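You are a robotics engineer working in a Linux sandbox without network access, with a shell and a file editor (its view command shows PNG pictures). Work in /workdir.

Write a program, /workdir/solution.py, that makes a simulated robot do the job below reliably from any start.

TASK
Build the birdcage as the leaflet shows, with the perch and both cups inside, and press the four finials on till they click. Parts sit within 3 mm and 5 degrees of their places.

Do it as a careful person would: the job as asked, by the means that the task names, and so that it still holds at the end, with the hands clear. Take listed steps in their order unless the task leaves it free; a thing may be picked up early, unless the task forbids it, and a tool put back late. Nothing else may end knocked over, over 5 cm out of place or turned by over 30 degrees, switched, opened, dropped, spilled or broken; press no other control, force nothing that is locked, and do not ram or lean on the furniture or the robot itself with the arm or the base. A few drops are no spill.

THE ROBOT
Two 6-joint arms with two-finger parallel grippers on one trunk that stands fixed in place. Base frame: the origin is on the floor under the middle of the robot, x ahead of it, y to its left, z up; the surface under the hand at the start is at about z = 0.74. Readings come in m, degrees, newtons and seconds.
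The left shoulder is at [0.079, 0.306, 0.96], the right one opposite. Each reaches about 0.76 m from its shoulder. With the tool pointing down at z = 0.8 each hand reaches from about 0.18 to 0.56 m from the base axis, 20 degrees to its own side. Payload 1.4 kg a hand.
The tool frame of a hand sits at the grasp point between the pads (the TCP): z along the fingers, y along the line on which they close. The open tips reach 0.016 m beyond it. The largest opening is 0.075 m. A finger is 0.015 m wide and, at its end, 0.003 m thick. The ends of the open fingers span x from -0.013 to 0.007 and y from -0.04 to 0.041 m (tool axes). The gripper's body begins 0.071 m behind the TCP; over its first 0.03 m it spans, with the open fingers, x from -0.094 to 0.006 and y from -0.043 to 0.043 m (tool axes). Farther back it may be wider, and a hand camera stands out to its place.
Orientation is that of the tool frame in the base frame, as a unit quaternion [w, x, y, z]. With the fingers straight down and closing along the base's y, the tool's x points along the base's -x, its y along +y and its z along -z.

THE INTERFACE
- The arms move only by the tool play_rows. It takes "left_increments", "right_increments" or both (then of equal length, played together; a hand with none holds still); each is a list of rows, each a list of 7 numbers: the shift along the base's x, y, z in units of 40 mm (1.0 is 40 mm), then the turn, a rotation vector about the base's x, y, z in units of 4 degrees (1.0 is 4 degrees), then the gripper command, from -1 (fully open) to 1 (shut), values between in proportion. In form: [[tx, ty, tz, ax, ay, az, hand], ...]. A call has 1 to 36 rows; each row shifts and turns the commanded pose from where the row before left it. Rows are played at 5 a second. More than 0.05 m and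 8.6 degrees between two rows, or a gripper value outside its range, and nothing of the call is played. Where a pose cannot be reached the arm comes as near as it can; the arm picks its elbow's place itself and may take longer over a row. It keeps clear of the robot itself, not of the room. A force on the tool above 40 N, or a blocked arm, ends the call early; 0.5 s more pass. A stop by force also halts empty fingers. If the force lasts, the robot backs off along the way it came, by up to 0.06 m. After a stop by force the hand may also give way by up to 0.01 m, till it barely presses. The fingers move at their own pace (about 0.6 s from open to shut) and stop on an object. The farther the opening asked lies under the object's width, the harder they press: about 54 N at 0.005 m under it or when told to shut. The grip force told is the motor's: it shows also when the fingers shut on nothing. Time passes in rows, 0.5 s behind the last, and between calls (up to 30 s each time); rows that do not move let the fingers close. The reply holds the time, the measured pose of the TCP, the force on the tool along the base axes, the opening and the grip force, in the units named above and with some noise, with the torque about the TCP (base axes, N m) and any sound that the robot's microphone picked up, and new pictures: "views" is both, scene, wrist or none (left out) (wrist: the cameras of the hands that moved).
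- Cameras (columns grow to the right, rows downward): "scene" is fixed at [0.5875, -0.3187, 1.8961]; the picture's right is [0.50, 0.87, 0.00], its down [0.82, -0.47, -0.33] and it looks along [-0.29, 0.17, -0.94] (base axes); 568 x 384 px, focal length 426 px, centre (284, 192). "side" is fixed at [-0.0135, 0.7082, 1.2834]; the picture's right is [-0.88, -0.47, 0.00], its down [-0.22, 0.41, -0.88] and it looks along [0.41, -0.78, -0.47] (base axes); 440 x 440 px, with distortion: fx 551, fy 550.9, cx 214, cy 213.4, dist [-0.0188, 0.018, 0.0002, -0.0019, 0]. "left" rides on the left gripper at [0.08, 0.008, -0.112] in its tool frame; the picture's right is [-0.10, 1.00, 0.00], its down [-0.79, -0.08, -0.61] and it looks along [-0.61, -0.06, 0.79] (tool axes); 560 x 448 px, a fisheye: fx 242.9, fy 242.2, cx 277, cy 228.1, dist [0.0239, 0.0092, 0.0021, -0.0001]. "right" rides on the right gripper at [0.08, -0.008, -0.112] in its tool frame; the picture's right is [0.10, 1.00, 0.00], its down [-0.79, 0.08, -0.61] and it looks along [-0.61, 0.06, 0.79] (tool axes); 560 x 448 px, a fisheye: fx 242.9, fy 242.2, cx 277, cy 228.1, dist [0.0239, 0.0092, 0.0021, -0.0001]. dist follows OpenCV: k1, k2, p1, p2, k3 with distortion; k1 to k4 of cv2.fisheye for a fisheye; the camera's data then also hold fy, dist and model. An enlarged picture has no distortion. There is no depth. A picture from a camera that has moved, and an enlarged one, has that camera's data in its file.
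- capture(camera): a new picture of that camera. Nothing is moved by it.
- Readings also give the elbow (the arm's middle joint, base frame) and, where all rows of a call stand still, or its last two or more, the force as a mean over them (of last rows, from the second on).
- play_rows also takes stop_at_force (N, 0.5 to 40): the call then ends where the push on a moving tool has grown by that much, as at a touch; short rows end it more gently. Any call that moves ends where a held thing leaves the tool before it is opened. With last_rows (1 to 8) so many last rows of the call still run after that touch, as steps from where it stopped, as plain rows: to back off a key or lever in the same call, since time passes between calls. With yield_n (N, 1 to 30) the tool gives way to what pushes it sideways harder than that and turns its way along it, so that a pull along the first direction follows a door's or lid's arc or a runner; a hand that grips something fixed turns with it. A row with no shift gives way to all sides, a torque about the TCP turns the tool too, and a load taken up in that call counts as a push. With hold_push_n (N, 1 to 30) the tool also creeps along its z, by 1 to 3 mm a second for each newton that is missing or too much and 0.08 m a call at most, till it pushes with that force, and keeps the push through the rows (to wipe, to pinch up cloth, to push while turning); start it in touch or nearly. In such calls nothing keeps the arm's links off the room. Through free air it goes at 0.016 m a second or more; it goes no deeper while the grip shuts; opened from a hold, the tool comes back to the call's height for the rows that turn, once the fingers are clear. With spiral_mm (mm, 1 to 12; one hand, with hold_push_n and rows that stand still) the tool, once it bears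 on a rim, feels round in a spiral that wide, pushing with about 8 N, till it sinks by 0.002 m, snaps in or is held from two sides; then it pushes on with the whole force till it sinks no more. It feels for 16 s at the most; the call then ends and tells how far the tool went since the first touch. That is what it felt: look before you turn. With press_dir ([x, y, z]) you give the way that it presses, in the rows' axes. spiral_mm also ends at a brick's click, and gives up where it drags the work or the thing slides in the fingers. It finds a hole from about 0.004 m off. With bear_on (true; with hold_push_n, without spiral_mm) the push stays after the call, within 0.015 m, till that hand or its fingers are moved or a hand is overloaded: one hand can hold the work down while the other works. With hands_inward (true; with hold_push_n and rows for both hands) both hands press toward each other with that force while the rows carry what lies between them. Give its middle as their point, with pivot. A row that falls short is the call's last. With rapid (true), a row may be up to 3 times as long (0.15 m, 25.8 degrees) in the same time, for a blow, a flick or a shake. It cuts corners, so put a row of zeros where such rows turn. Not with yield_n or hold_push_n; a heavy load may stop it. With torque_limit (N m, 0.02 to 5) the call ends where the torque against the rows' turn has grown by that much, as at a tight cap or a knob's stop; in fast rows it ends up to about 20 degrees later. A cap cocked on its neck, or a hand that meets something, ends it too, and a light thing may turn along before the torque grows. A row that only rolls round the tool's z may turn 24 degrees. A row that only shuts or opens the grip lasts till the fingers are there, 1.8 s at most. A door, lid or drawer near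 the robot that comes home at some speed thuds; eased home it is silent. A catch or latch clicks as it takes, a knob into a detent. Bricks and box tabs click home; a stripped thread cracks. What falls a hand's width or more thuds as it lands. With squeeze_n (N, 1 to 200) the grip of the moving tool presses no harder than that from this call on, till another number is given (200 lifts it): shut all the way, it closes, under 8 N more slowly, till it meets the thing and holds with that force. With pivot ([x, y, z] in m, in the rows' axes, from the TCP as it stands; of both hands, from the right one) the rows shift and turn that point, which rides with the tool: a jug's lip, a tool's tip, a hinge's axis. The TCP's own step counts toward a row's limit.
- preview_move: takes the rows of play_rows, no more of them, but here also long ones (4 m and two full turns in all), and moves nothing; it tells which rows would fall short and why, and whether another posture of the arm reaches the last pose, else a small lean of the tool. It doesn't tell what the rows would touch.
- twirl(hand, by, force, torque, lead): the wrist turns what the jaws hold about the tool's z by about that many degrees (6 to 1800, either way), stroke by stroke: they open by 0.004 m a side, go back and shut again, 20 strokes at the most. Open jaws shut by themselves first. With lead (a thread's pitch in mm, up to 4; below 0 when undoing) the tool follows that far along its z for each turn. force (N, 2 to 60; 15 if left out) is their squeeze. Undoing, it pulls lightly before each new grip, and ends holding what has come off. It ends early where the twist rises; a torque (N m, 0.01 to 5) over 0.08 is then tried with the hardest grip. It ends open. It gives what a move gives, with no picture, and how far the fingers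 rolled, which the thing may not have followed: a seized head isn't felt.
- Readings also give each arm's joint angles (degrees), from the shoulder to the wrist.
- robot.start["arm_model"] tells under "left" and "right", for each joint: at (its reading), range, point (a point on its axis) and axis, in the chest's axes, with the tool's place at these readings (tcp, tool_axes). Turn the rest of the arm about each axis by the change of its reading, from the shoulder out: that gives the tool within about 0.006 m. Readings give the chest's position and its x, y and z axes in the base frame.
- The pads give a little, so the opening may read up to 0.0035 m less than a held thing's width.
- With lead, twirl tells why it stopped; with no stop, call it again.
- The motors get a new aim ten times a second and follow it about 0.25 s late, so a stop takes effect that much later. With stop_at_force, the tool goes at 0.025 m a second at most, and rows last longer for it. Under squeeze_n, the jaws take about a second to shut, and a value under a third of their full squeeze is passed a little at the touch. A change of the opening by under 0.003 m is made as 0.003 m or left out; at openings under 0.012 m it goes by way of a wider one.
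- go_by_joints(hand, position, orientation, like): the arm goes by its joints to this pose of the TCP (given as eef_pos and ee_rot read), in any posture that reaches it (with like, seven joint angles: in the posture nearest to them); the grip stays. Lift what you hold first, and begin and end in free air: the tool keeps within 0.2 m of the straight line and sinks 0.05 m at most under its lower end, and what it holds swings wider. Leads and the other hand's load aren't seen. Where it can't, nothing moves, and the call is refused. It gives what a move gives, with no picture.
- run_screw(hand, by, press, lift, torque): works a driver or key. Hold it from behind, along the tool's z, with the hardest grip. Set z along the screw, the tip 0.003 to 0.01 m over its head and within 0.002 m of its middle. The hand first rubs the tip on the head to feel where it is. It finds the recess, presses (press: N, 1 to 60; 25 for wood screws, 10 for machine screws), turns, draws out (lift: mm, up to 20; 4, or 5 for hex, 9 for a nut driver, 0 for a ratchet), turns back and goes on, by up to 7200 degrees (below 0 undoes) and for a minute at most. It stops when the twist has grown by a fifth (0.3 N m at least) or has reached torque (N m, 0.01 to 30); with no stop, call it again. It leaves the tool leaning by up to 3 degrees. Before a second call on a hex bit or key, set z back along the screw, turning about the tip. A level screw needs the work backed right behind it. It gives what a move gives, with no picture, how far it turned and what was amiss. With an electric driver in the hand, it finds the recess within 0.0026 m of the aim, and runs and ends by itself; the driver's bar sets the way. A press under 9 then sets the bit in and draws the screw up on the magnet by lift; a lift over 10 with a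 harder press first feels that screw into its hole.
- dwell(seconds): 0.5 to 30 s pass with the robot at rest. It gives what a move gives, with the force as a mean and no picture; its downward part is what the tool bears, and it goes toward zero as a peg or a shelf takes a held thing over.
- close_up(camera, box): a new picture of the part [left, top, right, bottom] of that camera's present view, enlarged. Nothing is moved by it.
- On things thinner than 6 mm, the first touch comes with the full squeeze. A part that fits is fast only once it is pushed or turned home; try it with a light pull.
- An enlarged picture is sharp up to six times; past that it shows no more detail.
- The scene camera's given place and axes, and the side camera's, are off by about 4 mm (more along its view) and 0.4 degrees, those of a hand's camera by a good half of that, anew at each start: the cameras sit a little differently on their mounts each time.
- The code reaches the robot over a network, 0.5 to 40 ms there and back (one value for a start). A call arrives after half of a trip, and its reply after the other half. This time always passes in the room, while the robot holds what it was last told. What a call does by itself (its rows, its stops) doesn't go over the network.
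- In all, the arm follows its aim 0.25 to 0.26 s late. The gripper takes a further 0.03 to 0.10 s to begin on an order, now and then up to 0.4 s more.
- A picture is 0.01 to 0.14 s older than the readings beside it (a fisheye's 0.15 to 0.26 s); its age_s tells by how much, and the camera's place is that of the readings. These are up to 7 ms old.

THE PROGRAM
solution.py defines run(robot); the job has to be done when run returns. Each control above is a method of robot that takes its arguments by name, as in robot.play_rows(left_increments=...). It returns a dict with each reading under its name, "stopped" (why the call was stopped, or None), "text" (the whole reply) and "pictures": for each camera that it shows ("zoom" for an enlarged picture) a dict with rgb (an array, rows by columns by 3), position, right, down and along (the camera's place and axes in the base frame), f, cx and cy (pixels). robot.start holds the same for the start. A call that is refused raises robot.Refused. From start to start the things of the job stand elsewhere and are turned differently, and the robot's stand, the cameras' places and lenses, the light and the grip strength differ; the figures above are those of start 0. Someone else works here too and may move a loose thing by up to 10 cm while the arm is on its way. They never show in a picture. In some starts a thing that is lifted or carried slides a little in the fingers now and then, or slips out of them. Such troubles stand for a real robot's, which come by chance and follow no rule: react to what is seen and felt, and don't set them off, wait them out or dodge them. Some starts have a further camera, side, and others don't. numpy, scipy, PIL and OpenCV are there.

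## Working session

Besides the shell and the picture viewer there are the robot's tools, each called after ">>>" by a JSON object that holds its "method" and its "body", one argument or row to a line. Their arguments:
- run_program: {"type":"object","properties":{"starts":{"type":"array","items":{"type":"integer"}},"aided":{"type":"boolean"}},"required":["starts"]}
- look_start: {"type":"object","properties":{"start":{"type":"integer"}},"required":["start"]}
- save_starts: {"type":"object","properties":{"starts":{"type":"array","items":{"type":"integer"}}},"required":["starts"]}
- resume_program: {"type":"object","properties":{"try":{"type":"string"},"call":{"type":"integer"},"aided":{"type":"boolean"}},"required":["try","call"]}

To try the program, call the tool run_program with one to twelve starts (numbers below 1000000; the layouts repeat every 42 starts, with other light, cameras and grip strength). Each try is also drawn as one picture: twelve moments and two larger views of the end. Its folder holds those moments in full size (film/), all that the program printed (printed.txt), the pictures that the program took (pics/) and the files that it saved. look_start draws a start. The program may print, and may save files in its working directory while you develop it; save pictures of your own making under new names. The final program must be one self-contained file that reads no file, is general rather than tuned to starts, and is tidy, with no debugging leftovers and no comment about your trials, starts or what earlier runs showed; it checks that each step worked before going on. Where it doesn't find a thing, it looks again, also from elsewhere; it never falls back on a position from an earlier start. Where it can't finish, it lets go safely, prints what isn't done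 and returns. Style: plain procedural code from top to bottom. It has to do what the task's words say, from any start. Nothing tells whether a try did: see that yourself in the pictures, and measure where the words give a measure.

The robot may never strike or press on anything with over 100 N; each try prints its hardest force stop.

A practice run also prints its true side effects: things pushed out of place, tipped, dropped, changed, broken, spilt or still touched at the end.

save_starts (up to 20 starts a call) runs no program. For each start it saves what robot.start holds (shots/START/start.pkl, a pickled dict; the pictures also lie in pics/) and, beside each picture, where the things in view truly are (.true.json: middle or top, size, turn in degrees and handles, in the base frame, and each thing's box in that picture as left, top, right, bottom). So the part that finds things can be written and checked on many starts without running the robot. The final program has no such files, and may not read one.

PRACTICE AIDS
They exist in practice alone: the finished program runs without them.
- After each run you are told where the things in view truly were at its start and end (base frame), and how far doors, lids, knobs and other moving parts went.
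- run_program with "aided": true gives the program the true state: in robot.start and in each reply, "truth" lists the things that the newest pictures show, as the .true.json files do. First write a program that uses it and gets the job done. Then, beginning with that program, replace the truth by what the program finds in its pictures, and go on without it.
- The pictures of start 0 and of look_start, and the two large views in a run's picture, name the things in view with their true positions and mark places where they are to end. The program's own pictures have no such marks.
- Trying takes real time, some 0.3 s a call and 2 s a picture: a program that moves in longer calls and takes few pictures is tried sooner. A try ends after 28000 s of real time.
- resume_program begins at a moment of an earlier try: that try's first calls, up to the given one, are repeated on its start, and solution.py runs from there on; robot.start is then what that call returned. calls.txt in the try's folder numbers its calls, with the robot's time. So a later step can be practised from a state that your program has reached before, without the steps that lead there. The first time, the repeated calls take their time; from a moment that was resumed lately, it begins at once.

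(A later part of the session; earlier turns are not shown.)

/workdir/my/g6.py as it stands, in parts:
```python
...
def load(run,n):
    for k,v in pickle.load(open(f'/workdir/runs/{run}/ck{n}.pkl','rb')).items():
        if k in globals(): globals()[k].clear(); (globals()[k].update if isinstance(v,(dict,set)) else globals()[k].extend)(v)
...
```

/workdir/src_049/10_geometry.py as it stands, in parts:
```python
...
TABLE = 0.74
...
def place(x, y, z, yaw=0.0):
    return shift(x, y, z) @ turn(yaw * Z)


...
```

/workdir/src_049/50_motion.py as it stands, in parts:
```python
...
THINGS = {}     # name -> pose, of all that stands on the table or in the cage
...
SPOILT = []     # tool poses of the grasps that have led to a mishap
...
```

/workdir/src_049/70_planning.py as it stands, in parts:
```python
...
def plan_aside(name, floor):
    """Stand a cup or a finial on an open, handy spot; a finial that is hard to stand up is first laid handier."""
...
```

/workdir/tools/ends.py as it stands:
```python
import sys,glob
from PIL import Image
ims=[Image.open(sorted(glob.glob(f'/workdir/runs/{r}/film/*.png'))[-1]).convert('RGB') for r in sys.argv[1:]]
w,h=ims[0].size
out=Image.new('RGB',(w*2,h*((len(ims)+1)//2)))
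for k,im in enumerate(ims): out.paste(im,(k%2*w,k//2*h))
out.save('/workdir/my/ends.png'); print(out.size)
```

```bash
cd /workdir; cat tools/lg.sh; for r in 256 266 215 209; do echo == $r; cat runs/049_start$r/printed.txt | head; grep -E "TAKE|TROUBLE" runs/049_start$r/dev.txt | cut -c1-170; done; python3 tools/ends.py 049_start256 049_start266 049_start215 049_start209
```

```text
#!/bin/bash
# lg.sh RUN [from_call [to_call [f]]] : compact log (f = with fit lines)
grep -v "None \['head pan[^']*'\]$" /workdir/runs/$1/dev.txt | awk -v a=${2:-0} -v b=${3:-99999} -v f=${4:-0} '{c=substr($2,2)+0} c>=a&&c<=b&&!/CHECKPOINT/&&(f!="0"||!/  fit /){$1="";print}' | sed 's/\[ /[/g; s/ \]/]/g; s/\([0-9]\)\. /\1 /g; s/\([0-9]\)\.\]/\1]/g; s/\([ [-]\)0\./\1./g; s/np\.//g' | cut -c2-${W:-150}
== 256
clock 1581.1 calls 1078 cpu 529
  61.6 #28 TAKE finial 1 right 3.32 [-21.  24. 132.  13.   3.  -9.]>[-35.  21. 137.  15.  -8.  55.] to [ 280. -449.  749.]/90
 120.0 #51 TAKE finial 1 right 2.67 [-16.  19. 149.  -2. -38.  71.]>[-13.  45. 110.  47. -19. -39.] to [ 280. -440.  743.]/-150
 146.1 #73 TAKE finial 2 right 2.09 [ 1. 65. 63. 71. -3. -8.]>[-20.  33. 129.   6.  50. -75.] to [ 400. -320.  743.]/60
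 172.2 #98 TAKE finial 3 right 2.72 [-14.  49. 101. -10.  35. -34.]>[  8.  62.  73.  49. -29. -80.] to [ 520. -360.  742.]/-90
 198.4 #122 TAKE finial 4 right 2.38 [ 17.  31. 132.  26. -16. -57.]>[-33.  22. 151.  10.  51. -94.] to [ 280. -320.  743.]/60
 225.3 #146 TAKE seed cup right 3.76 [ 33.  20. 139.  23.   4.  49.]>[  6.  15. 146.  21.   4.  51.] to [ 240. -240.  740.]/-30
 260.1 #178 TAKE floor right 4.00 [ 19.  37. 104.  36.  11. -79.]>[ 36.  26. 123.  24.   9. -53.] to [ 320. -100.  740.]/0
 291.4 #198 TAKE seed cup right 3.98 [ 24.  10. 150.  16.   4. -36.]>[ 43.  20. 129.  26.   4. -32.] to [ 270. -128.  756.]/-15
 334.7 #241 TAKE water cup right 3.96 [10. 58. 66. 35. -2. 10.]>[ 31.  25. 122.  15.  -9.  30.] to [ 369. -128.  756.]/0
 379.7 #280 TAKE perch left 4.00 [-15.  18. 124.  35. -10.  79.]>[-54.  50.  71.  54.   8. -50.] to [319. -83. 764.]/180
 462.7 #319 TAKE post 3 left 3.99 [-11.  36.  82.  48.   2.  -7.]>[-63.  22. 102.  43.  -7.  30.] to [229. -36. 764.]/180
 565.7 #363 TAKE post 4 left 3.92 [-4. 30. 92. 38.  1. -0.]>[-45.  45.  66.  55.  13. -40.] to [408. -38. 764.]/-90
 627.0 #406 TAKE post 3 right 4.00 [ 58.  13. 115.  43.   7. -31.]>[20. 25. 98. 46. -2. 20.] to [ 409. -167.  764.]/90
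 682.0 #447 TAKE post 4 right 3.99 [37. 35. 82. 49. -8. 37.]>[ 37. -11. 138.  42.  13. -51.] to [ 230. -165.  764.]/-0
 750.2 #500 TAKE post 2 left 3.60 [ -7.  28.  94.  61.  20. -94.]>[-45.  45.  67.  54.  13. -39.] to [411. -35. 764.]/180
 807.9 #540 TAKE post 1 left 4.00 [-12.  28.  93.  49.   2.  -8.]>[-61.  27.  95.  53.   8. -57.] to [231. -35. 764.]/-90
 863.2 #582 TAKE long panel right 3.65 [ 48.  47.  68.  38. -25.  43.]>[ 53.  12. 118.  26. -26.  48.] to [321. -36. 764.]/-0
 972.5 #639 TAKE short panel 1 right 3.07 [ 53.  52.  63.  33. -34.  45.]>[ 18.  22. 108.  32.  43. -64.] to [ 410. -101.  764.]/90
1105.7 #723 TAKE short panel 2 left 3.73 [-22.  22. 109.  21.  10. -15.]>[-64.  23. 102.  27. -13.  26.] to [ 230. -100.  764.]/-90
1197.4 #780 TAKE door panel right 3.83 [ 42.  42.  77.  37. -18.  40.]>[ 31.  -5. 136.  22. -14.  29.] to [ 321. -165.  764.]/-0
1275.3 #834 TAKE roof right 3.82 [-27.  54.  66.  41. -24.  51.]>[ 31.  -2. 112.  47.  21. -38.] to [ 321. -100.  894.]/180
1361.0 #891 TAKE finial 1 right 4.00 [-34.  21. 136.  13.  -4.  26.]>[ 39. -11. 127.  53.   2.  -5.] to [ 231. -165.  902.]/-45
1421.1 #942 TAKE finial 2 right 4.00 [-14.  34. 114.  21.   3. -13.]>[ 58.  10. 105.  55.   7. -31.] to [231. -35. 902.]/-90
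1473.1 #988 TAKE finial 3 right 3.99 [-7. 51. 83. 31.  3. -6.]>[21. 19. 94. 51. -0.  6.] to [ 411. -166.  902.]/-75
1523.6 #1032 TAKE finial 4 right 3.96 [-10.  12. 150.  11.  20. -70.]>[ 38.  30.  79.  54. -11.  38.] to [411. -36. 902.]/-0
== 266
clock 1587.0 calls 1077 cpu 444
  74.6 #34 TAKE finial 1 right 1.98 [  -8.   48.   91.   51.   34. -106.]>[-34.  42. 119.  21.  34.  87.] to [ 400. -360.  743.]/60
 141.3 #59 TAKE finial 2 right 2.58 [ 18.  24. 139.   9.  39. -76.]>[ 30.  29. 146.  21. -25. -56.] to [ 240. -320.  743.]/-90
 173.9 #84 TAKE finial 3 right -0.60 [-12.  74.  43.  41.  37. -77.]>[ -4.  34. 122.  36. -42.  85.] to [ 320. -391.  749.]/-90
 210.0 #111 TAKE finial 3 right 2.66 [-38.  40. 114.  39.  15.  50.]>[  0.  23. 147.  11. -50.  91.] to [ 280. -400.  743.]/-90
 241.8 #140 TAKE finial 4 right 2.11 [ 10.  48.  98.  53.  -5. -12.]>[ 18.  22. 152.  -7. -49.  72.] to [ 320. -320.  743.]/-60
 278.1 #176 TAKE floor left 3.68 [-55.  62.  61.  38.  28. -50.]>[-49.  40. 106.   9. -23.  37.] to [ 320. -100.  740.]/180
 316.4 #200 TAKE seed cup right 3.86 [26. 61. 63. 32. -5. 10.]>[ 41.  34. 108.  30. -24.  69.] to [372. -70. 756.]/-45
 363.3 #236 TAKE water cup right 4.00 [-7. 52. 78. 41. -2.  9.]>[ 49.  24. 123.  33.  10. -86.] to [272. -70. 756.]/150
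 417.1 #278 TAKE perch left 3.95 [ -9.  18. 124.  37. -21.  82.]>[-58.  53.  65.  53.  16. -56.] to [ 324. -115.  764.]/-179
 505.2 #323 TAKE post 3 left 3.99 [-11.  38.  79.  51.   2.  -9.]>[-61.  23. 101.  45.  -8.  29.] to [232. -35. 764.]/-179
 605.1 #368 TAKE post 1 left 3.91 [-13.  18. 111.  29.   5. -10.]>[-45.  42.  72.  50.  17. -42.] to [411. -34. 764.]/-90
 677.3 #415 TAKE post 1 right 3.99 [37. 37. 80. 51. -8. 36.]>[ 36.  -9. 137.  44.  12. -53.] to [ 234. -165.  764.]/1
 742.4 #465 TAKE post 3 right 4.00 [ 57.  14. 113.  45.   6. -32.]>[20. 27. 95. 49. -3. 20.] to [ 415. -162.  764.]/91
 799.1 #509 TAKE post 2 left 3.39 [ -9.  31.  90.  66.  24. -98.]>[-45.  43.  70.  51.  16. -42.] to [413. -32. 764.]/-179
 852.3 #549 TAKE post 4 left 3.99 [-4. 37. 81. 50.  1. -2.]>[-61.  26.  97.  53.  12. -60.] to [233. -35. 764.]/-89
 904.2 #588 TAKE long panel right 3.69 [ 47.  49.  66.  41. -25.  43.]>[ 33.  -7. 139.  17. -18.  28.] to [ 324. -164.  764.]/1
1009.4 #644 TAKE short panel 1 right 2.90 [ 54.  51.  67.  27. -39.  43.]>[ 16.  24. 108.  32.  47. -66.] to [413. -98. 764.]/91
1102.4 #703 TAKE short panel 2 left 3.72 [-22.  20. 114.  15.  12. -17.]>[-61.  21. 107.  21. -17.  24.] to [ 233. -100.  764.]/-89
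1194.3 #761 TAKE door panel right 3.65 [ 43.  41.  81.  33. -22.  39.]>[ 51.  13. 117.  26. -25.  46.] to [323. -34. 764.]/1
1282.1 #826 TAKE roof right 3.96 [-38.  39.  92.  31.   5. -16.]>[ 37.   4. 104.  53.  -2.   7.] to [324. -99. 894.]/-179
1359.5 #883 TAKE finial 1 right 4.00 [-11.  34. 114.  23.  -4.  20.]>[ 37.  -9. 125.  54.   1.  -7.] to [ 234. -164.  902.]/135
1421.3 #935 TAKE finial 2 right 3.82 [ -5.   9. 154.  19.  14. -95.]>[20. 21. 92. 53. -1.  6.] to [ 415. -163.  902.]/-165
1472.1 #982 TAKE finial 3 right 3.98 [-24.  17. 142.  15. -14.  68.]>[ 56.   8. 108.  55.  12. -48.] to [234. -35. 902.]/105
1525.3 #1027 TAKE finial 4 right 3.96 [ -7.  16. 145.   3.  11. -34.]>[37. 31. 79. 52. -7. 21.] to [414. -32. 902.]/-74
== 215
clock 1564.1 calls 1048 cpu 461
  67.1 #28 TAKE finial 1 right 2.58 [ 54.  31. 131.  28. -17. -54.]>[-32.  29. 133.  19.  50. -90.] to [ 360. -360.  743.]/60
 109.0 #30 TROUBLE the right arm was stopped: out of reach
 109.0 #30 TAKE finial 1 left 2.58 [-65.  45. 112. -25.  -1.  -2.]>[-50.  47. 107.  52.  19.  34.] to [280. 160. 742.]/90
 148.1 #57 TAKE finial 2 left 2.39 [-71.  69.  56.  18.  36. -39.]>[ 32.  28. 147.  23. -24. -57.] to [240. 280. 742.]/-90
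 185.3 #84 TAKE finial 3 right 1.62 [-13.  72.  48.  70.  18.  59.]>[-15.  44. 110. -14.  33. -30.] to [ 560. -360.  743.]/30
 218.6 #111 TAKE finial 4 right 1.42 [29. 66. 56. 44. 10. 72.]>[  2.  41. 107.  47.   4. -56.] to [ 355. -328.  749.]/60
 254.6 #141 TAKE finial 4 right 2.54 [ 12.  41. 110.  42. -15. -42.]>[ 17.  24. 146.  -5. -48.  74.] to [ 360. -320.  743.]/-60
 280.3 #165 TAKE water cup right 3.94 [ 37.  31. 117.  25.  -7.  55.]>[ 29.  14. 144.  14.   8. -42.] to [ 280. -200.  740.]/90
 314.9 #205 TAKE floor right 1.85 [ 21.  52.  77.  46.   9. -56.]>[ 27.  35. 107.  35.  -9.  90.] to [ 380. -100.  740.]/30
 355.0 #235 TAKE floor right 4.00 [ 31.  35. 108.  36.  10. -85.]>[ 43.  29. 119.  25.   8. -43.] to [320. -60. 740.]/0
 388.9 #257 TAKE seed cup right 4.00 [ -8.  40. 100.  35.  -9.  69.]>[ 47.  20. 129.  21.   1.   5.] to [269. -89. 756.]/120
 433.7 #295 TAKE water cup right 3.98 [ 28.  13. 144.  16.   8. -43.]>[ 36.  33. 108.  31.   7. -35.] to [369. -90. 756.]/-0
 483.0 #337 TAKE perch left 4.00 [ -1.  17. 124.  41.  11. -93.]>[-52.  40.  86.  49.   8. -53.] to [320. -45. 764.]/-0
 561.4 #374 TAKE post 3 left 3.99 [-4. 36. 82. 49.  2. -6.]>[-60.  15. 112.  42.  -7.  27.] to [229.   1. 764.]/-180
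 640.0 #416 TAKE post 3 right 4.00 [ 63.  18. 107.  45.   6. -24.]>[26. 27. 95. 48. -3. 29.] to [ 409. -130.  764.]/90
 702.2 #459 TAKE post 1 left 3.36 [ -4.  29.  93.  59. -14.  84.]>[-69.  42.  71.  63.  14. -70.] to [ 228. -128.  764.]/-0
 775.7 #500 TAKE post 2 left 3.68 [  0.  29.  94.  60.  21. -91.]>[-42.  37.  81.  50.  13. -42.] to [409.   0. 764.]/180
 829.8 #540 TAKE post 4 left 3.99 [ 2. 36. 82. 49.  0.  1.]>[-61.  16. 110.  48.  13. -62.] to [229.  -0. 764.]/-90
 887.8 #583 TAKE long panel left 3.47 [-29.  22. 114.  10.  19. -25.]>[-58.  16. 114.  28.  33. -54.] to [319.   0. 764.]/0
 990.2 #639 TAKE short panel 1 left 2.71 [-24.  17. 124.  -1.  17. -20.]>[-38.  34.  91.  24. -33.  39.] to [410. -65. 764.]/-90
1080.0 #697 TAKE short panel 2 left 3.77 [-15.  20. 112.  20.   8. -15.]>[-62.  15. 113.  26. -13.  23.] to [230. -64. 764.]/-90
1182.1 #754 TAKE door panel right 3.67 [ 48.  49.  65.  40. -24.  46.]>[ 42.  -4. 136.  20. -21.  41.] to [ 320. -130.  764.]/-0
1253.9 #805 TAKE roof right 3.96 [-40.  43.  84.  47.  19. -68.]>[ 44.   6. 101.  53.  -4.  17.] to [320. -65. 894.]/-0
1343.8 #863 TAKE finial 1 left 3.99 [-32.  18. 141.  15. -12.  55.]>[-60.  11. 104.  51.  -0.  -2.] to [230.   1. 902.]/120
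1406.8 #913 TAKE finial 2 left 3.64 [  5.   8. 157.  20. -24.  93.]>[-43.  31.  79.  54.  17. -42.] to [409.  -1. 902.]/-0
1453.9 #957 TAKE finial 3 right 3.99 [ -7.  57.  70.  40.   9. -32.]>[ 47. -11. 127.  49.  -3.  21.] to [ 229. -130.  902.]/30
1514.8 #1006 TAKE finial 4 right 3.99 [ -3.  22. 134.  11.   9. -30.]>[27. 20. 93. 53. -6. 30.] to [ 409. -130.  902.]/-90
== 209
clock 1640.0 calls 1156 cpu 502
  76.6 #34 TAKE finial 1 right 2.22 [ 23.  33. 129.  36.  -0.  -0.]>[-17.  52.  94.  -9. -33.  32.] to [ 560. -520.  743.]/-60
 139.1 #59 TAKE finial 2 right 2.65 [  6.  36. 121.  27. -19. -71.]>[-29.  24. 146.   7.  50. -88.] to [ 320. -320.  743.]/60
 172.4 #87 TAKE finial 3 right 3.07 [ 13.  53.  79.  32.   6. -22.]>[-25.  16. 144.  10. -15.  65.] to [ 280. -391.  749.]/-90
 202.1 #113 TAKE finial 3 right 3.11 [-29.  18. 142.  13.  -9.  61.]>[-14.  27. 126.  17.  -8.  46.] to [ 355. -352.  749.]/-60
 222.4 #134 TAKE finial 3 right 3.19 [-13.  27. 127.  17.  -8.  47.]>[-28.  17. 142.  13. -10.  62.] to [ 280. -391.  749.]/-90
 242.0 #155 TAKE finial 3 right 3.11 [-28.  17. 142.  13. -10.  62.]>[-10.  26. 127.  20.   9. -69.] to [ 355. -368.  749.]/60
 266.1 #177 TAKE finial 3 right 2.59 [  4.  41. 111.  37. -17. -54.]>[-14.  40. 123. -35. -13.  11.] to [ 520. -440.  743.]/-30
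 292.6 #200 TAKE finial 4 right 2.55 [ 21.  52.  93.  -2.  39. -42.]>[-29.  38. 127.  38.  14.  29.] to [ 240. -320.  742.]/120
 323.5 #226 TAKE water cup right 3.70 [ 33.  19. 138.  23.   3.  48.]>[-16.  14. 146.  20.  -4. -60.] to [ 240. -400.  740.]/60
 329.1 #229 TROUBLE the water cup is not where it was
 333.9 #238 TAKE water cup left 3.77 [-62.  46.  89.  43.  -3. -73.]>[-60.  38. 104.  40.   3.  19.] to [240.  40. 740.]/-90
 378.2 #274 TAKE floor left 2.07 [-62.  59.  63.  41.  23. -53.]>[-60.  54.  72.  29. -11.  31.] to [ 320. -180.  740.]/180
 421.6 #307 TAKE floor right 4.00 [ 32.  23. 128.  21.   9. -57.]>[ 43.  31. 115.  24.   7. -45.] to [ 320. -100.  740.]/180
 447.7 #324 TAKE seed cup right 4.00 [ -4.  40. 100.  36.   9. -78.]>[ 36.  36. 102.  31.  -6.  36.] to [371. -70. 756.]/-75
 488.3 #362 TAKE water cup left 4.00 [-59.  26. 123.  20.  -4.  35.]>[-62.  43.  87.  37.   7. -27.] to [271. -71. 756.]/-30
 544.0 #403 TAKE perch left 3.96 [-13.   5. 140.  28. -18.  80.]>[-62.  51.  67.  48.  19. -55.] to [ 321. -117.  764.]/179
 630.7 #445 TAKE post 1 left 4.00 [-17.  16. 110.  49.  -8.  76.]>[-63.  26.  95.  51.  10. -58.] to [232. -34. 764.]/-0
 714.3 #483 TAKE post 3 left 3.95 [-14.  19. 107.  31.   6.  -9.]>[-71.  44.  67.  47.  -6.  23.] to [ 231. -164.  764.]/179
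 778.6 #528 TAKE post 3 right 4.00 [ 41.  -9. 137.  43.   7. -47.]>[21. 24. 99. 45. -4. 21.] to [ 411. -166.  764.]/89
 831.0 #568 TAKE post 1 right 4.00 [ 59.  13. 114.  41.   5. -30.]>[ 42.  -8. 136.  42.   7. -47.] to [ 232. -163.  764.]/-0
 892.6 #617 TAKE post 2 left 3.81 [-10.  16. 110.  54.  22. -96.]>[-47.  44.  67.  52.  16. -41.] to [413. -33. 764.]/180
 952.7 #655 TAKE post 4 left 4.00 [-6. 25. 98. 44.  3. -2.]>[-63.  26.  95.  51.  11. -58.] to [233. -33. 764.]/-90
1005.4 #694 TAKE long panel right 3.83 [ 52.  42.  75.  40. -24.  49.]>[ 34.  -7. 137.  21. -17.  31.] to [ 322. -164.  764.]/-0
1102.0 #751 TAKE short panel 1 right 3.26 [ 58.  47.  69.  37. -33.  52.]>[ 20.  21. 107.  33.  37. -64.] to [ 413. -100.  764.]/90
1196.1 #808 TAKE short panel 2 left 3.83 [-27.  10. 124.  15.  15. -20.]>[-66.  23. 102.  24. -11.  25.] to [233. -98. 764.]/-90
1283.8 #866 TAKE door panel right 3.67 [ 49.  32.  94.  28. -25.  45.]>[ 53.  13. 117.  26. -27.  49.] to [325. -34. 764.]/-0
1357.2 #923 TAKE roof right 3.96 [-35.  24. 113.  33. -20.  73.]>[ 37.   2. 105.  50.   2.  -6.] to [326. -98. 894.]/180
1437.6 #979 TAKE finial 1 right 3.85 [-22.  63.  60.  35. -17.  38.]>[ 35. -26. 138.  41.  10. -22.] to [ 235. -163.  902.]/60
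1488.4 #1021 TAKE finial 2 right 4.00 [ -5.  20. 137.  11.  -4.  21.]>[ 59.  10. 105.  53.   5. -30.] to [235. -33. 902.]/180
1539.0 #1067 TAKE finial 3 right 3.99 [-17.  55.  74.  34.  -4.  14.]>[22. 19. 95. 50. -6. 22.] to [ 414. -164.  902.]/-0
1586.5 #1111 TAKE finial 4 right 3.38 [ -6.   4. 159.   9. -15.  69.]>[37. 33. 74. 55. -2.  8.] to [414. -34. 902.]/-135
(1280, 800)
```

View /workdir/my/ends.png

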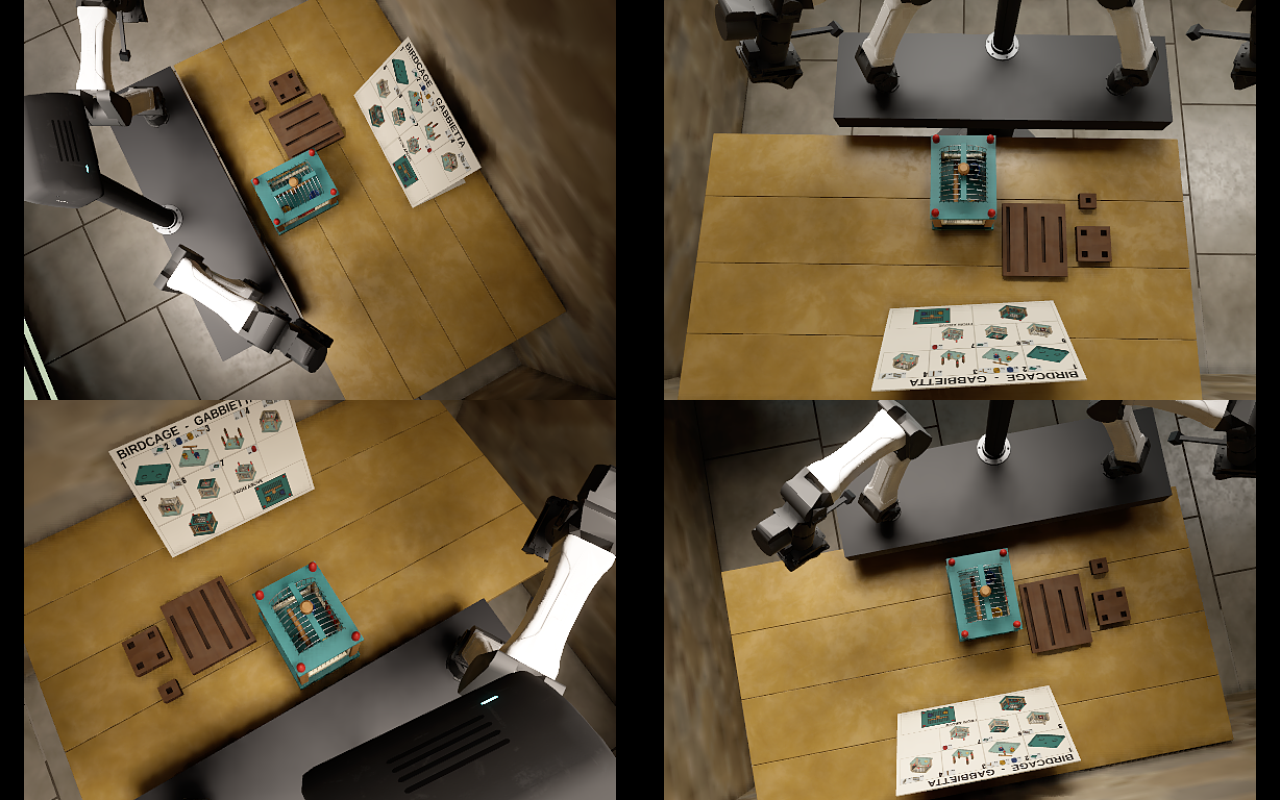

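```bash
cd /workdir && sed -n 40,362p src/70_planning.py
```

```text
    score -= (np.clip(62 * DEG - elbow, 0, 1) / (25 * DEG)) ** 2
    return np.where((free > 4 * DEG) & (np.abs(tilt) < 56 * DEG), score, -9)


def roominess(hand, tools, height, opening, bodies):
    """The same for the room round the hand; its camera, which stands far out, should have more to the things."""
    way = np.array([raised(tools, h) for h in np.linspace(0, height, int(height / 0.03) + 2)])
    room = room_for(hand, posture(hand, way), opening, bodies).min(0)
    cramped = np.maximum(0.012 - gap(carried(tools, hand_balls(hand, opening)[-3:]), bodies[2:]), 0)
    return np.where(room > 2.5 * MM, (np.minimum(room, 8 * MM) - cramped) / (8 * MM), -9)


def blindness(hand, tools, points, bodies):
    """How nearly the bodies hide these points from the hand's camera at these tool poses, from 0 to 1."""
    lenses, points = (tools @ ARMS[hand]['mount'])[:, None, :3, 3], points[:, None]
    sight = points + np.linspace(0.15, 0.9, 14)[:, None] * (lenses - points)
    return np.clip(1 - gap(np.pad(sight, ((0, 0), (0, 0), (0, 1))), bodies) / 0.01, 0, 1)


def shunned(tools):
    """How like these tool poses are to grasps that have failed."""
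    return sum(np.exp(-((tools - T) ** 2 * [1, 1, 1, 600]).sum((-1, -2)) / 0.6) for T in SPOILT)


def plan_move(name, goals, drop, costs=0.0, askew=0.0):
    """The best hand, grasp and goal for lifting a thing and lowering it by so much to a goal.

    To nip it askew, whichever way it lies, the hand opens wider. How deep a thing lies under the platform is known
    only roughly, so at a pinch the nip is given the benefit of that doubt."""
    start, goals, wider, plans = THINGS[name], np.array(goals), 0.011 * bool(askew), []
    opening = grip_of(name)['opening'] + wider
    for hand in ARMS:
        grasps = grasps_of(name, start, askew)
        grasps = grasps[ease(hand, start @ grasps, HOVER) > -5]
        score = ease(hand, goals[:, None] @ grasps, drop) - np.reshape(costs, (-1, 1))
        score += ease(hand, start @ grasps, HOVER) - np.minimum(0.7 * shunned(start @ grasps), 2.5)
        useful = np.nonzero(score.max(0) > -5)[0]
        if not len(useful):
            continue
        bodies = obstacles(name) if name == 'floor' or name in PANELS and toppled(name) else obstacles()
        score[:, useful] += np.max([roominess(hand, start @ grasps[useful], HOVER, opening,
                                              [TABLE_TOP, (TRUNK[0], shift(-0.007 * k * X)), *bodies[2:]]) - k
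                                    for k in range(4 if askew else 1)], 0)
        order = np.argsort(-score, axis=None)[:min((score > -4).sum(), 3000)]
        for first in range(0, len(order), 200):
            goal, grasp = np.unravel_index(order[first:first + 200], score.shape)
            tools = goals[goal] @ grasps[grasp]
            total = score[goal, grasp] + roominess(hand, tools, drop, opening, obstacles(name))
            if name not in PANELS:
                up, weight = grip_of(name)['depth'] * Z, 3 if name in IN_RACK else 1
                total -= weight * blindness(hand, shift(up) @ tools, goals[goal, :3, 3] + up / 3, obstacles(name)[1:])
            k = total.argmax()
            if total[k] > -4:
                plans.append({'score': total[k], 'name': name, 'hand': hand, 'grasp': grasps[grasp[k]],
                              'goal': goals[goal[k]], 'wider': wider})
                break
    return best_of(plans)


def best_of(plans):
    return max(filter(None, plans), key=lambda plan: plan['score'], default=None)


def approach_of(name):
    """How high over its seat a part arrives: a panel has to pass the posts' pins too."""
    return grip_of(name)['depth'] + CLEAR + (0.015 if name in PANELS else 0)


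def reach(name, floors):
    """For floor poses and each of a part's seats, how well the best grasp suits both taking and fitting."""
    goals = floors[:, None, None] @ SEATS[kind_of(name)]
    result = np.full(goals.shape[:3], -9.0)
    for hand in ARMS:
        grasps = grasps_of(name, THINGS[name])
        taking = ease(hand, THINGS[name] @ grasps, HOVER)
        for grasp, score in zip(grasps[taking > -5], taking[taking > -5]):
            result = np.maximum(result, np.minimum(score, ease(hand, goals @ grasp, approach_of(name))))
    return result.max(-1)


def worst_reach(names, floors, free):
    """How well like parts can be shared out among these seats, judged by the hardest one."""
    table = [reach(name, floors) for name in names]
    return np.max([np.min([np.ones(len(floors))] + [row[:, k] for row, k in zip(table, order)], 0)
                   for order in itertools.permutations(free, len(names))], 0)


def free_seats(name):
    taken = [T[:3, 3] for part, T in PLACED.items() if part != name] + [np.ones(3)]
    return [k for k, seat in enumerate(SEATS[kind_of(name)]) if norm(taken - seat[0, :3, 3]).min() > MM]


def fitted(name):
    """Whether a part is built in, and turned as it should be."""
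    return name in PLACED and np.isclose(SEATS[kind_of(name)], PLACED[name], atol=MM).all((2, 3)).any()


@contextlib.contextmanager
def imagining(floor, placed):
    """Plan as if the floor lay at this pose with these further parts, as {name: seat}, built in."""
    saved = dict(THINGS), dict(PLACED)
    PLACED.update(placed)
    THINGS.update({name: floor @ seat for name, seat in PLACED.items()}, floor=floor)
    yield
    for table, entries in zip((THINGS, PLACED), saved):
        table.clear()
        table.update(entries)


def rehearse(names, known):
    """Plans that fit all these parts, in the order whose hardest move is the easiest; none if they cannot be."""
    key = tuple((name, round(yaw_of(THINGS[name]), 1), *free_seats(name)) for name in names)
    if key not in known:
        orders, floor = [], THINGS['floor']
        firsts = [name for name in names if name in [*FALLEN, *PLACED]] or names
        for name, k in [(name, k) for name in firsts for k in free_seats(name)]:
            plan = plan_move(name, floor @ SEATS[kind_of(name)][k], approach_of(name))
            if plan:
                with imagining(floor, {name: inv(floor) @ plan['goal']}):
                    orders.append([plan] + rehearse([like for like in names if like != name], known))
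        known[key] = max((plans for plans in orders if len(plans) == len(names)), key=merit, default=[])
    return known[key]


def merit(plans):
    scores = [plan['score'] for plan in plans] or [-9]
    return min(scores) + 0.1 * np.mean(scores)


def risk(plans):
    return sum((4 - plan['score']) ** 2 for plan in plans) if plans else np.inf


def plan_relay(names, limit):
    """Stand a post in a free hole, turned wrongly, if a second grasp brings the posts' risk under the limit."""
    floor, known, best = THINGS['floor'], {}, None
    for name in names if limit > 0 else []:
        for stand in np.vstack(SEATS['post'][free_seats(name)] @ rolls_of(name)[1:]):
            plan = plan_move(name, [floor @ stand], approach_of(name))
            if plan and risk([plan]) < limit:
                with imagining(floor, {name: stand}):
                    total = risk([plan]) + risk(rehearse(names, known))
                if total < limit:
                    best, limit = dict(plan, seat=stand), total
    return best


def footprint(T, margin):
    """The floor's place and the room round it, as a body."""
    return bulk(((-106 - margin, -81 - margin, 0), (106 + margin, 81 + margin, 200))), T


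def floor_places():
    """Poses in front of the robot where the floor would be clear of all big things."""
    floors = np.array([place(x, y, TABLE, yaw * DEG) for x in np.arange(0.28, 0.43, 0.02)
                       for y in np.arange(-0.2, 0.15, 0.02) for yaw in range(0, 360, 15)])
    balls = carried(floors, part_balls(SHAPES['floor']))
    room = gap(balls, bodies_of(name for name in THINGS if name not in ['floor', *CUPS, *FINIALS]))
    return floors[(room > 0.018) & (balls[..., 0].min(1) > 0.215)]


def rehearse_cage(floor):
    """The merit of the hardest step of building the cage on a floor that lies at this pose."""
    placed, merits = {}, []
    for step in (['perch'], POSTS, PANELS[:3], ['door panel'], ['roof']):
        with imagining(floor, placed):
            plans = rehearse(step, {})
        placed.update({plan['name']: inv(floor) @ plan['goal'] for plan in plans})
        merits.append(merit(plans))
    return min(merits)


def work_place():
    """Where the floor should lie so that the arms can bring every part to its seat."""
    floors = floor_places()
    score = worst_reach(POSTS, floors, range(4))
    best = np.argsort(-score)[:150]
    floors, score = floors[best], score[best]
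    for names in (['perch'], ['long panel'], ['door panel'], ['short panel 1', 'short panel 2'], ['roof']):
        score = np.minimum(score, worst_reach(names, floors, range(len(names))))
    score = np.minimum(score, [handiness(FINIALS[0], shift(-0.25 * Y) @ T[None], T)[0] for T in floors])
    score += [0.1 * np.clip((plan_move('floor', [T], 0.03) or {'score': 0})['score'] / 3, 0, 1) for T in floors]
    rehearsed = []
    for k in np.argsort(-score)[:10]:
        rehearsed.append((rehearse_cage(floors[k]), k))
        if max(rehearsed)[0] > 3.7 - 0.15 * len(rehearsed):
            break
    if max(rehearsed)[0] < -5:
        raise Trouble('there is no place to build the cage')
    return floors[max(rehearsed)[1]]


def plan_floor(goal):
    """Bring the floor to its place, or as near to it as one grasp allows."""
    floors = floor_places()
    floors = floors[gap(carried(floors, part_balls(SHAPES['floor'])), bodies_of(CUPS + FINIALS)) > 0.012]
    costs = 1.5 + 4 * norm(floors[:, :3, 3] - goal[:3, 3]) + 0.7 * norm(floors[:, :3, 0] - goal[:3, 0])
    return plan_move('floor', [goal, *floors], 0.03, np.r_[0, costs])


def handiness(name, spots, floor):
    """How well a round part could be brought from each of these spots to the hardest of its seats."""
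    grasps = np.array([[shift(grip_of(name)['point']) @ pointing(yaw * DEG, tilt * DEG) for yaw in range(0, 360, 30)]
                       for tilt in (0, 15, 30, 45)])
    result = []
    for hand in ARMS:
        taking = ease(hand, spots[:, None, None] @ grasps, HOVER).max(-1)
        fitting = ease(hand, floor @ SEATS[kind_of(name)][:, :1, None] @ grasps, approach_of(name)).max(-1)
        result.append(np.minimum(taking[:, None], fitting).max(-1))
    return np.max(result, 0).min(-1)


def room_round(name, floor):
    """What a small part has to keep out of: a cup the floor's place, a finial also the cage's shadow."""
    return footprint(floor, 70 if name in FINIALS else 15)


def lies(name):
    return THINGS[name][2, 2] < 0.7


def awkward(name, floor):
    """Whether a cup or a finial has to be moved before it can be fitted."""
    T = THINGS[name]
    near = gap(carried(T, part_balls(shape_of(name))), [room_round(name, floor)]) < 0
    return lies(name) or near or footing(name, T)[2, 3] > TABLE or handiness(name, T[None], floor)[0] < 0.2


def plan_aside(name, floor):
    """Stand a cup or a finial on an open, handy spot; a finial that is hard to stand up is first laid handier."""
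    spots = np.array([place(x, y, TABLE) for x in np.arange(0.24, 0.56, 0.04) for y in np.arange(-0.56, 0.45, 0.04)])
    balls = carried(spots, np.array([[0, 0, 0, 0.03]]))
    room = gap(balls, bodies_of(thing for thing in THINGS if thing != name))
    free = (room > 0.012) & (gap(balls, [room_round(name, floor)]) > 0)
    spots, room = spots[free], room[free]
    cost = 0.5 * norm(spots[:, :3, 3] - THINGS[name][:3, 3]) + 8 * np.maximum(0.04 - room, 0)
    cost += np.minimum(2 * (0.7 - np.minimum(handiness(name, spots, floor), 0.7)), 2)
    spots = np.vstack(spots[:, None] @ [turn(yaw * DEG * Z) for yaw in range(0, 360, 30)])
    cost = np.repeat(cost, 12)
    leans = np.array([0, 10, 20] if lies(name) else [0]) * DEG
    rests = np.array([shift(lying(name)[2, 3] * np.sin(lean) * Z) @ turn(lean * Y) for lean in leans])
    plan = plan_move(name, np.vstack(spots[:, None] @ rests), 0.03, np.ravel(cost[:, None] + 2 * leans))
    if lies(name) and not (plan and plan['score'] > 1.5):
        grasps, stood, spots = grasps_of(name, lying(name)), spots @ rests[-1], spots @ lying(name)
        grasps = grasps[(rests[-1] @ grasps)[:, 2, 2] < -0.55]
        handy = np.max([np.minimum(ease(hand, spots[:, None] @ grasps, HOVER),
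                                   ease(hand, stood[:, None] @ grasps, 0.03)).max(-1) for hand in ARMS], 0)
        cost += 2 * (1 - np.maximum(handy, -1)) + (norm(stood[:, :3, 3] - THINGS[name][:3, 3]) < 0.05)
        plan = best_of([plan, plan_move(name, spots, 0.03, cost)])
    return plan or plan_move(name, spots, 0.03, cost, MM) or plan_move(name, spots, 0.03, cost, 4 * MM)


def onward(name, poses, grasps, goals, merits, drop):
    """How well a part could be brought from each of these poses to the best of the goals, by one of the grasps."""
    result = []
    for hand in ARMS:
        arriving = np.minimum(ease(hand, goals[:, None] @ grasps, drop), np.reshape(merits, (-1, 1))).max(0)
        tools = poses[:, None] @ grasps
        score = np.minimum(ease(hand, tools, HOVER), arriving)
        if (score > -1).any():
            score[score > -1] += roominess(hand, tools[score > -1], 0.01, 0.03, obstacles(name)) - 1
        result.append(score.max(-1))
    return np.max(result, 0)


def crowding(name, poses):
    """How near a part at these poses would be to other things or the table's edge: 0 in the open, 1 all but there."""
    balls = carried(poses, part_balls(shape_of(name)))
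    inside = np.minimum(balls[..., 0] - 0.2, 0.48 - np.abs(balls[..., 1])).min(1)
    return (0.05 - np.minimum(gap(balls, bodies_of(thing for thing in THINGS if thing != name)), inside)) / 0.04


def open_places(name, lean, roll):
    spots = itertools.product(np.arange(0.26, 0.55, 0.04), np.arange(-0.44, 0.45, 0.04), range(0, 360, 30))
    poses = np.array([place(x, y, TABLE, yaw * DEG) for x, y, yaw in spots]) @ grounded(name, 0, lean, roll)
    return poses[crowding(name, poses) < 0.75]


def stands_for(name):
    """Where a fallen part can be stood, and at what cost: a panel in a free slot, another part on the table."""
    if name in PANELS:
        slots = [THINGS['rack'] @ IN_RACK[slot] for slot in PANELS if slot not in racked()]
        return np.array([T @ turn(yaw * Z) for T in slots for yaw in (0, np.pi)]), 0
    stands = open_places(name, 0, 0)
    return stands, crowding(name, stands)


def plan_upright(name):
    """Stand a fallen part where it can be taken as usual; if it lies awkwardly for that, first lay it handier."""
    (stands, cost), floor = stands_for(name), THINGS['floor']
    goals = floor @ np.vstack(SEATS[kind_of(name)][free_seats(name)])
    with imagining(floor, {name: np.eye(4)}):
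        grasps = grasps_of(name, np.eye(4))[::3]
        merits = onward(name, stands, grasps[np.abs(grasps[:, 2, 2]) > 0.7], goals, 0.8, approach_of(name)) - cost
    stands, merits = stands[merits > -1], merits[merits > -1]
    plan = plan_move(name, stands, 0.03, 1.5 * (0.8 - merits)) if len(stands) else None
    if plan and plan['score'] > 0.5 or not toppled(name) or not len(stands):
        return plan
    roll = 90 * DEG * round(np.arctan2(THINGS[name][2, 0], THINGS[name][2, 1]) / (90 * DEG))
    laid = np.vstack([THINGS[name][None], open_places(name, 90 * DEG, roll)])
    grasps = grasps_of(name, grounded(name, 0, 90 * DEG, roll))
    merits = onward(name, laid, grasps, stands, merits, 0.03) - crowding(name, laid)
    better = merits > max(merits[0] + 0.2, -1)
    return better.any() and plan_move(name, laid[better], 0.03, -2 * merits[better]) or plan


def plan_pull(goal):
    """Where the floor cannot be gripped: how to draw it nearer by a recess, along a line through its middle."""
    floor, bodies, plans = THINGS['floor'], obstacles('floor'), []
    turns = np.array([pointing(yaw * DEG, tilt * DEG) for yaw in ROUND for tilt in (0, 10, 20, 30, 40)])
    for (x, y), length, hand in itertools.product(RECESSES.values(), (-0.1, -0.06, 0.06, 0.1), ARMS):
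        way = floor[:3, :3] @ unit(np.array([x, y, 0.0])) * length
        if gap(carried(shift(way) @ floor, part_balls(SHAPES['floor'])), bodies[1:]) < 0.01:
            continue
        tools = shift(apply(floor, (x * MM, y * MM, (FLOOR_TOP - 6) * MM))) @ turns @ shift(-FINGERTIP)
        score = np.min([ease(hand, T, HOVER) + roominess(hand, T, HOVER, 0, bodies)
                        for T in (tools, shift(way) @ tools)], 0)
        if score.max() > -4:
            plans.append({'score': score.max() + 30 * way @ unit(goal[:3, 3] - floor[:3, 3]), 'hand': hand,
                          'hook': inv(floor) @ tools[score.argmax()], 'way': way})
    return best_of(plans)
```

```bash
cd /workdir && tools/lg.sh 049_start215 24 34; ls runs/049_start209 | grep ck | head -30; cat my/g6.py
```

```text
#28 WORK [320 -60 740]/0
#28 TAKE finial 1 right 2.58 [54 31 131 28 -17 -54]>[-32 29 133 19 50 -90] to [360 -360 743]/60
#30 !! play_rows None ["right hand out of reach, approached as far as the arm can: row 27 (row 27: the arm would meet the robot's body; short by .003
#30 TROUBLE the right arm was stopped: out of reach
#30 TAKE finial 1 left 2.58 [-65 45 112 -25 -1 -2]>[-50 47 107 52 19 34] to [280 160 742]/90
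ck1021.pkl
ck1067.pkl
ck1111.pkl
ck113.pkl
ck1155.pkl
ck134.pkl
ck155.pkl
ck177.pkl
ck200.pkl
ck226.pkl
ck238.pkl
ck263.pkl
ck296.pkl
ck324.pkl
ck34.pkl
ck362.pkl
ck399.pkl
ck441.pkl
ck479.pkl
ck524.pkl
ck564.pkl
ck59.pkl
ck613.pkl
ck651.pkl
ck690.pkl
ck748.pkl
ck803.pkl
ck861.pkl
ck87.pkl
ck923.pkl
exec(open('/workdir/tools/dev.py').read())
def load(run,n):
    for k,v in pickle.load(open(f'/workdir/runs/{run}/ck{n}.pkl','rb')).items():
        if k in globals(): globals()[k].clear(); (globals()[k].update if isinstance(v,(dict,set)) else globals()[k].extend)(v)
if __name__=='__main__':
  for run,n,name in (('034_start131',690,'post 4'),('034_start9',656,'post 1')):
    load(run,n); T=THINGS[name]; print(T.round(3), apply(T,middle_of(name)), len(SPOILT))
    g=grasps_of(name,T); hand='left'
    e=ease(hand,T@g,HOVER); ok=e>-5; print(len(g),ok.sum(),e[ok].round(2))
    ro=roominess(hand,T@g[ok],HOVER,grip_of(name)['opening'],obstacles()); print(ro.round(2))
    print('table room',(room_for(hand,posture(hand,T@g[ok]),grip_of(name)['opening'],[TABLE_TOP])/MM).round(0))
    t=time.time(); p=plan_upright(name); print(p and (p['score'],p['goal'].round(2)),time.time()-t)
```

```bash
cd /workdir && cat > my/x5.py <<'EOF'
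__name__='x'
exec(open('/workdir/my/g6.py').read())
_pm=plan_move
def plan_move(*a,**k):
    p=_pm(*a,**k); print('   plan', p and (round(p['score'],2),p['hand'],(p['goal'][:3,3]*1000).round(0),p['goal'][2,2].round(2))); return p
goal=place(0.32,-0.1,TABLE,np.pi)
for n in (87,113,134,155,177):
    load('049_start209',n); T=THINGS['finial 3']; print(n,(T[:3,3]*1000).round(0),T[:3,2].round(2),len(SPOILT))
    plan_aside('finial 3',goal)
EOF
python3 my/x5.py; sed -n 1,40p src/70_planning.py; sed -n 1,14p src/50_motion.py
```

```text
87 [ 522. -197.  749.] [0.81 0.59 0.  ] 0
   plan None
   plan (np.float64(3.07), 'right', array([ 280., -391.,  749.]), np.float64(0.0))
113 [ 280. -393.  749.] [ 0. -1.  0.] 0
   plan None
   plan (np.float64(3.11), 'right', array([ 355., -352.,  749.]), np.float64(0.0))
134 [ 355. -352.  749.] [ 0.5  -0.87  0.  ] 0
   plan None
   plan (np.float64(3.19), 'right', array([ 280., -391.,  749.]), np.float64(0.0))
155 [ 281. -392.  749.] [ 0. -1.  0.] 0
   plan None
   plan (np.float64(3.11), 'right', array([ 355., -368.,  749.]), np.float64(0.0))
177 [ 355. -369.  749.] [0.5  0.87 0.  ] 0
   plan (np.float64(2.59), 'right', array([ 520., -440.,  743.]), np.float64(0.94))
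# ---------------------------------------------------------------- choosing grasps and places

HOVER = 0.05        # how far over a thing the open hand stops to look at it
CLEAR = 0.025       # how far over its seat's mouth a part is brought
TILTS = np.array([pointing(0, tilt) for tilt in np.arange(-180, 180, 5) * DEG])
ASKEW_TILTS = np.array([pointing(0, tilt) for tilt in np.r_[-45:-30:1.5, -30:55:5] * DEG])     # also under the platform
PINCH_TILTS = np.array([pointing(0, side * tilt) @ shift(side * np.cos(tilt) * 6 * MM * X)      # by the lower corner
                        for side in (1, -1) for tilt in np.array([35, 45, 55, 70, 90, 110, 130]) * DEG])


def grasps_of(name, T, askew=0.0):
    """Tool poses in a thing's frame that close about level and come from above while it stands at T.

    Askew, they take no heed of how it is turned, and only nip it so far above the usual point, on its outer side."""
    grip, upright = grip_of(name), turn(-rotation_of(T)) @ shift(3 * MM, 0, askew) if askew else np.eye(4)
    tilts = PINCH_TILTS if toppled(name) else ASKEW_TILTS if askew else TILTS
    heights = (0.6, 1, 1.35) if toppled(name) else (1,)
    points = {tuple(grip['point'] * [side, 1, height]) for side in (1, -1) for height in heights}
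    yaws = np.array([shift(point) @ upright @ turn(yaw * Z) for point in points for yaw in grip['yaws']])
    grasps = np.vstack(yaws[:, None] @ tilts @ shift(4 * MM * Z - FINGERTIP if askew else -grip['pad']))
    tools, slope = T @ grasps, 0.72 if name in tumbled() else 0.27
    return grasps[(np.abs(tools[:, 2, 1]) < slope) & (tools[:, 2, 2] < -0.55)]


def raised(tools, height):
    """Tool poses higher up by so much; those by the robot's platform are drawn away from it as well."""
    result = np.array(tools)
    result[..., :3, 3] += height * (Z + X * np.clip((0.21 - tools[..., 0, 3:]) / 0.03, 0, 2))
    return result


def ease(hand, tools, height):
    """How well tool poses, and the way up from them, suit an arm; below -5 they cannot be taken.

    An arm that is nearly stretched out has little reach in hand, and wobbles."""
    low, high = posture(hand, tools), posture(hand, raised(tools, height))
    free, elbow = np.minimum(leeway(low), leeway(high)), np.minimum(low[..., 2], high[..., 2])
    tilt = np.arctan2(-tools[..., 2, 0], -tools[..., 2, 2])
    score = np.minimum(free / (25 * DEG), 1) - 0.5 * (tilt / (45 * DEG) - 0.25) ** 2 - 2 * np.abs(tools[..., 2, 1])
    score -= (np.clip(62 * DEG - elbow, 0, 1) / (25 * DEG)) ** 2
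# ---------------------------------------------------------------- moving the arms

ARMS = {}       # per hand: commanded and read pose, grip, load, and the errors of its readings
THINGS = {}     # name -> pose, of all that stands on the table or in the cage
PLACED = {}     # name -> pose on the cage's floor, of the parts that are built in
FALLEN = set()  # names of the things that have got out of hand or out of place, and may lie any way up
SPOILT = []     # tool poses of the grasps that have led to a mishap
BEFORE = {}     # name -> the picture from above and the part's pose, just before it was drawn from its slot

# The errors: joint offsets, a twist of the base, a twist of the tool, and one that holds only nearby.
ERROR_SPREAD = np.r_[np.array([1.5, 2.5, 2.5, 3.5, 2.5, 2.5]) * DEG, [7 * MM] * 3, [0.4 * DEG] * 3,
                     [3 * MM] * 3, [0.7 * DEG] * 3, [1.2 * MM] * 3, [0.3 * DEG] * 3]
PARKED = np.array([60, -30, 110, 70, 0, 0]) * DEG
```

```bash
cd /workdir && for d in runs/03[5-9]* runs/04*; do if [ -f $d/dev.txt ]; then echo -n "$d: "; grep -oE "TAKE finial [1-4]" $d/dev.txt | sort | uniq -c | awk '{printf "%s ",$1}'; echo; fi; done
```

```text
runs/035_start13: 2 1 1 2 
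runs/035_start24: 2 1 1 2 
runs/035_start31: 2 2 1 2 
runs/035_start4: 2 1 1 1 
runs/037_start107: 
runs/037_start136: 
runs/038_start107: 1 3 1 3 
runs/038_start136: 1 1 1 2 
runs/038_start52: 1 1 2 2 
runs/038_start65: 5 1 1 3 
runs/039_start138: 2 3 2 2 
runs/039_start147: 2 2 2 1 
runs/039_start149: 2 3 2 5 
runs/039_start94: 2 2 3 3 
runs/040_start147: 
runs/041_start142: 2 3 2 2 
runs/041_start143: 2 2 2 2 
runs/041_start150: 2 2 3 3 
runs/041_start191: 3 2 3 1 
runs/042_start191: 2 
runs/043_start152: 2 2 2 2 
runs/043_start153: 2 2 5 4 
runs/043_start157: 3 2 3 3 
runs/043_start162: 2 2 2 3 
runs/048_start172: 2 2 2 3 
runs/048_start214: 1 2 1 1 
runs/048_start224: 2 2 2 3 
runs/049_start209: 2 2 6 2 
runs/049_start215: 3 2 2 3 
runs/049_start256: 3 2 2 2 
runs/049_start266: 2 2 3 2 
```

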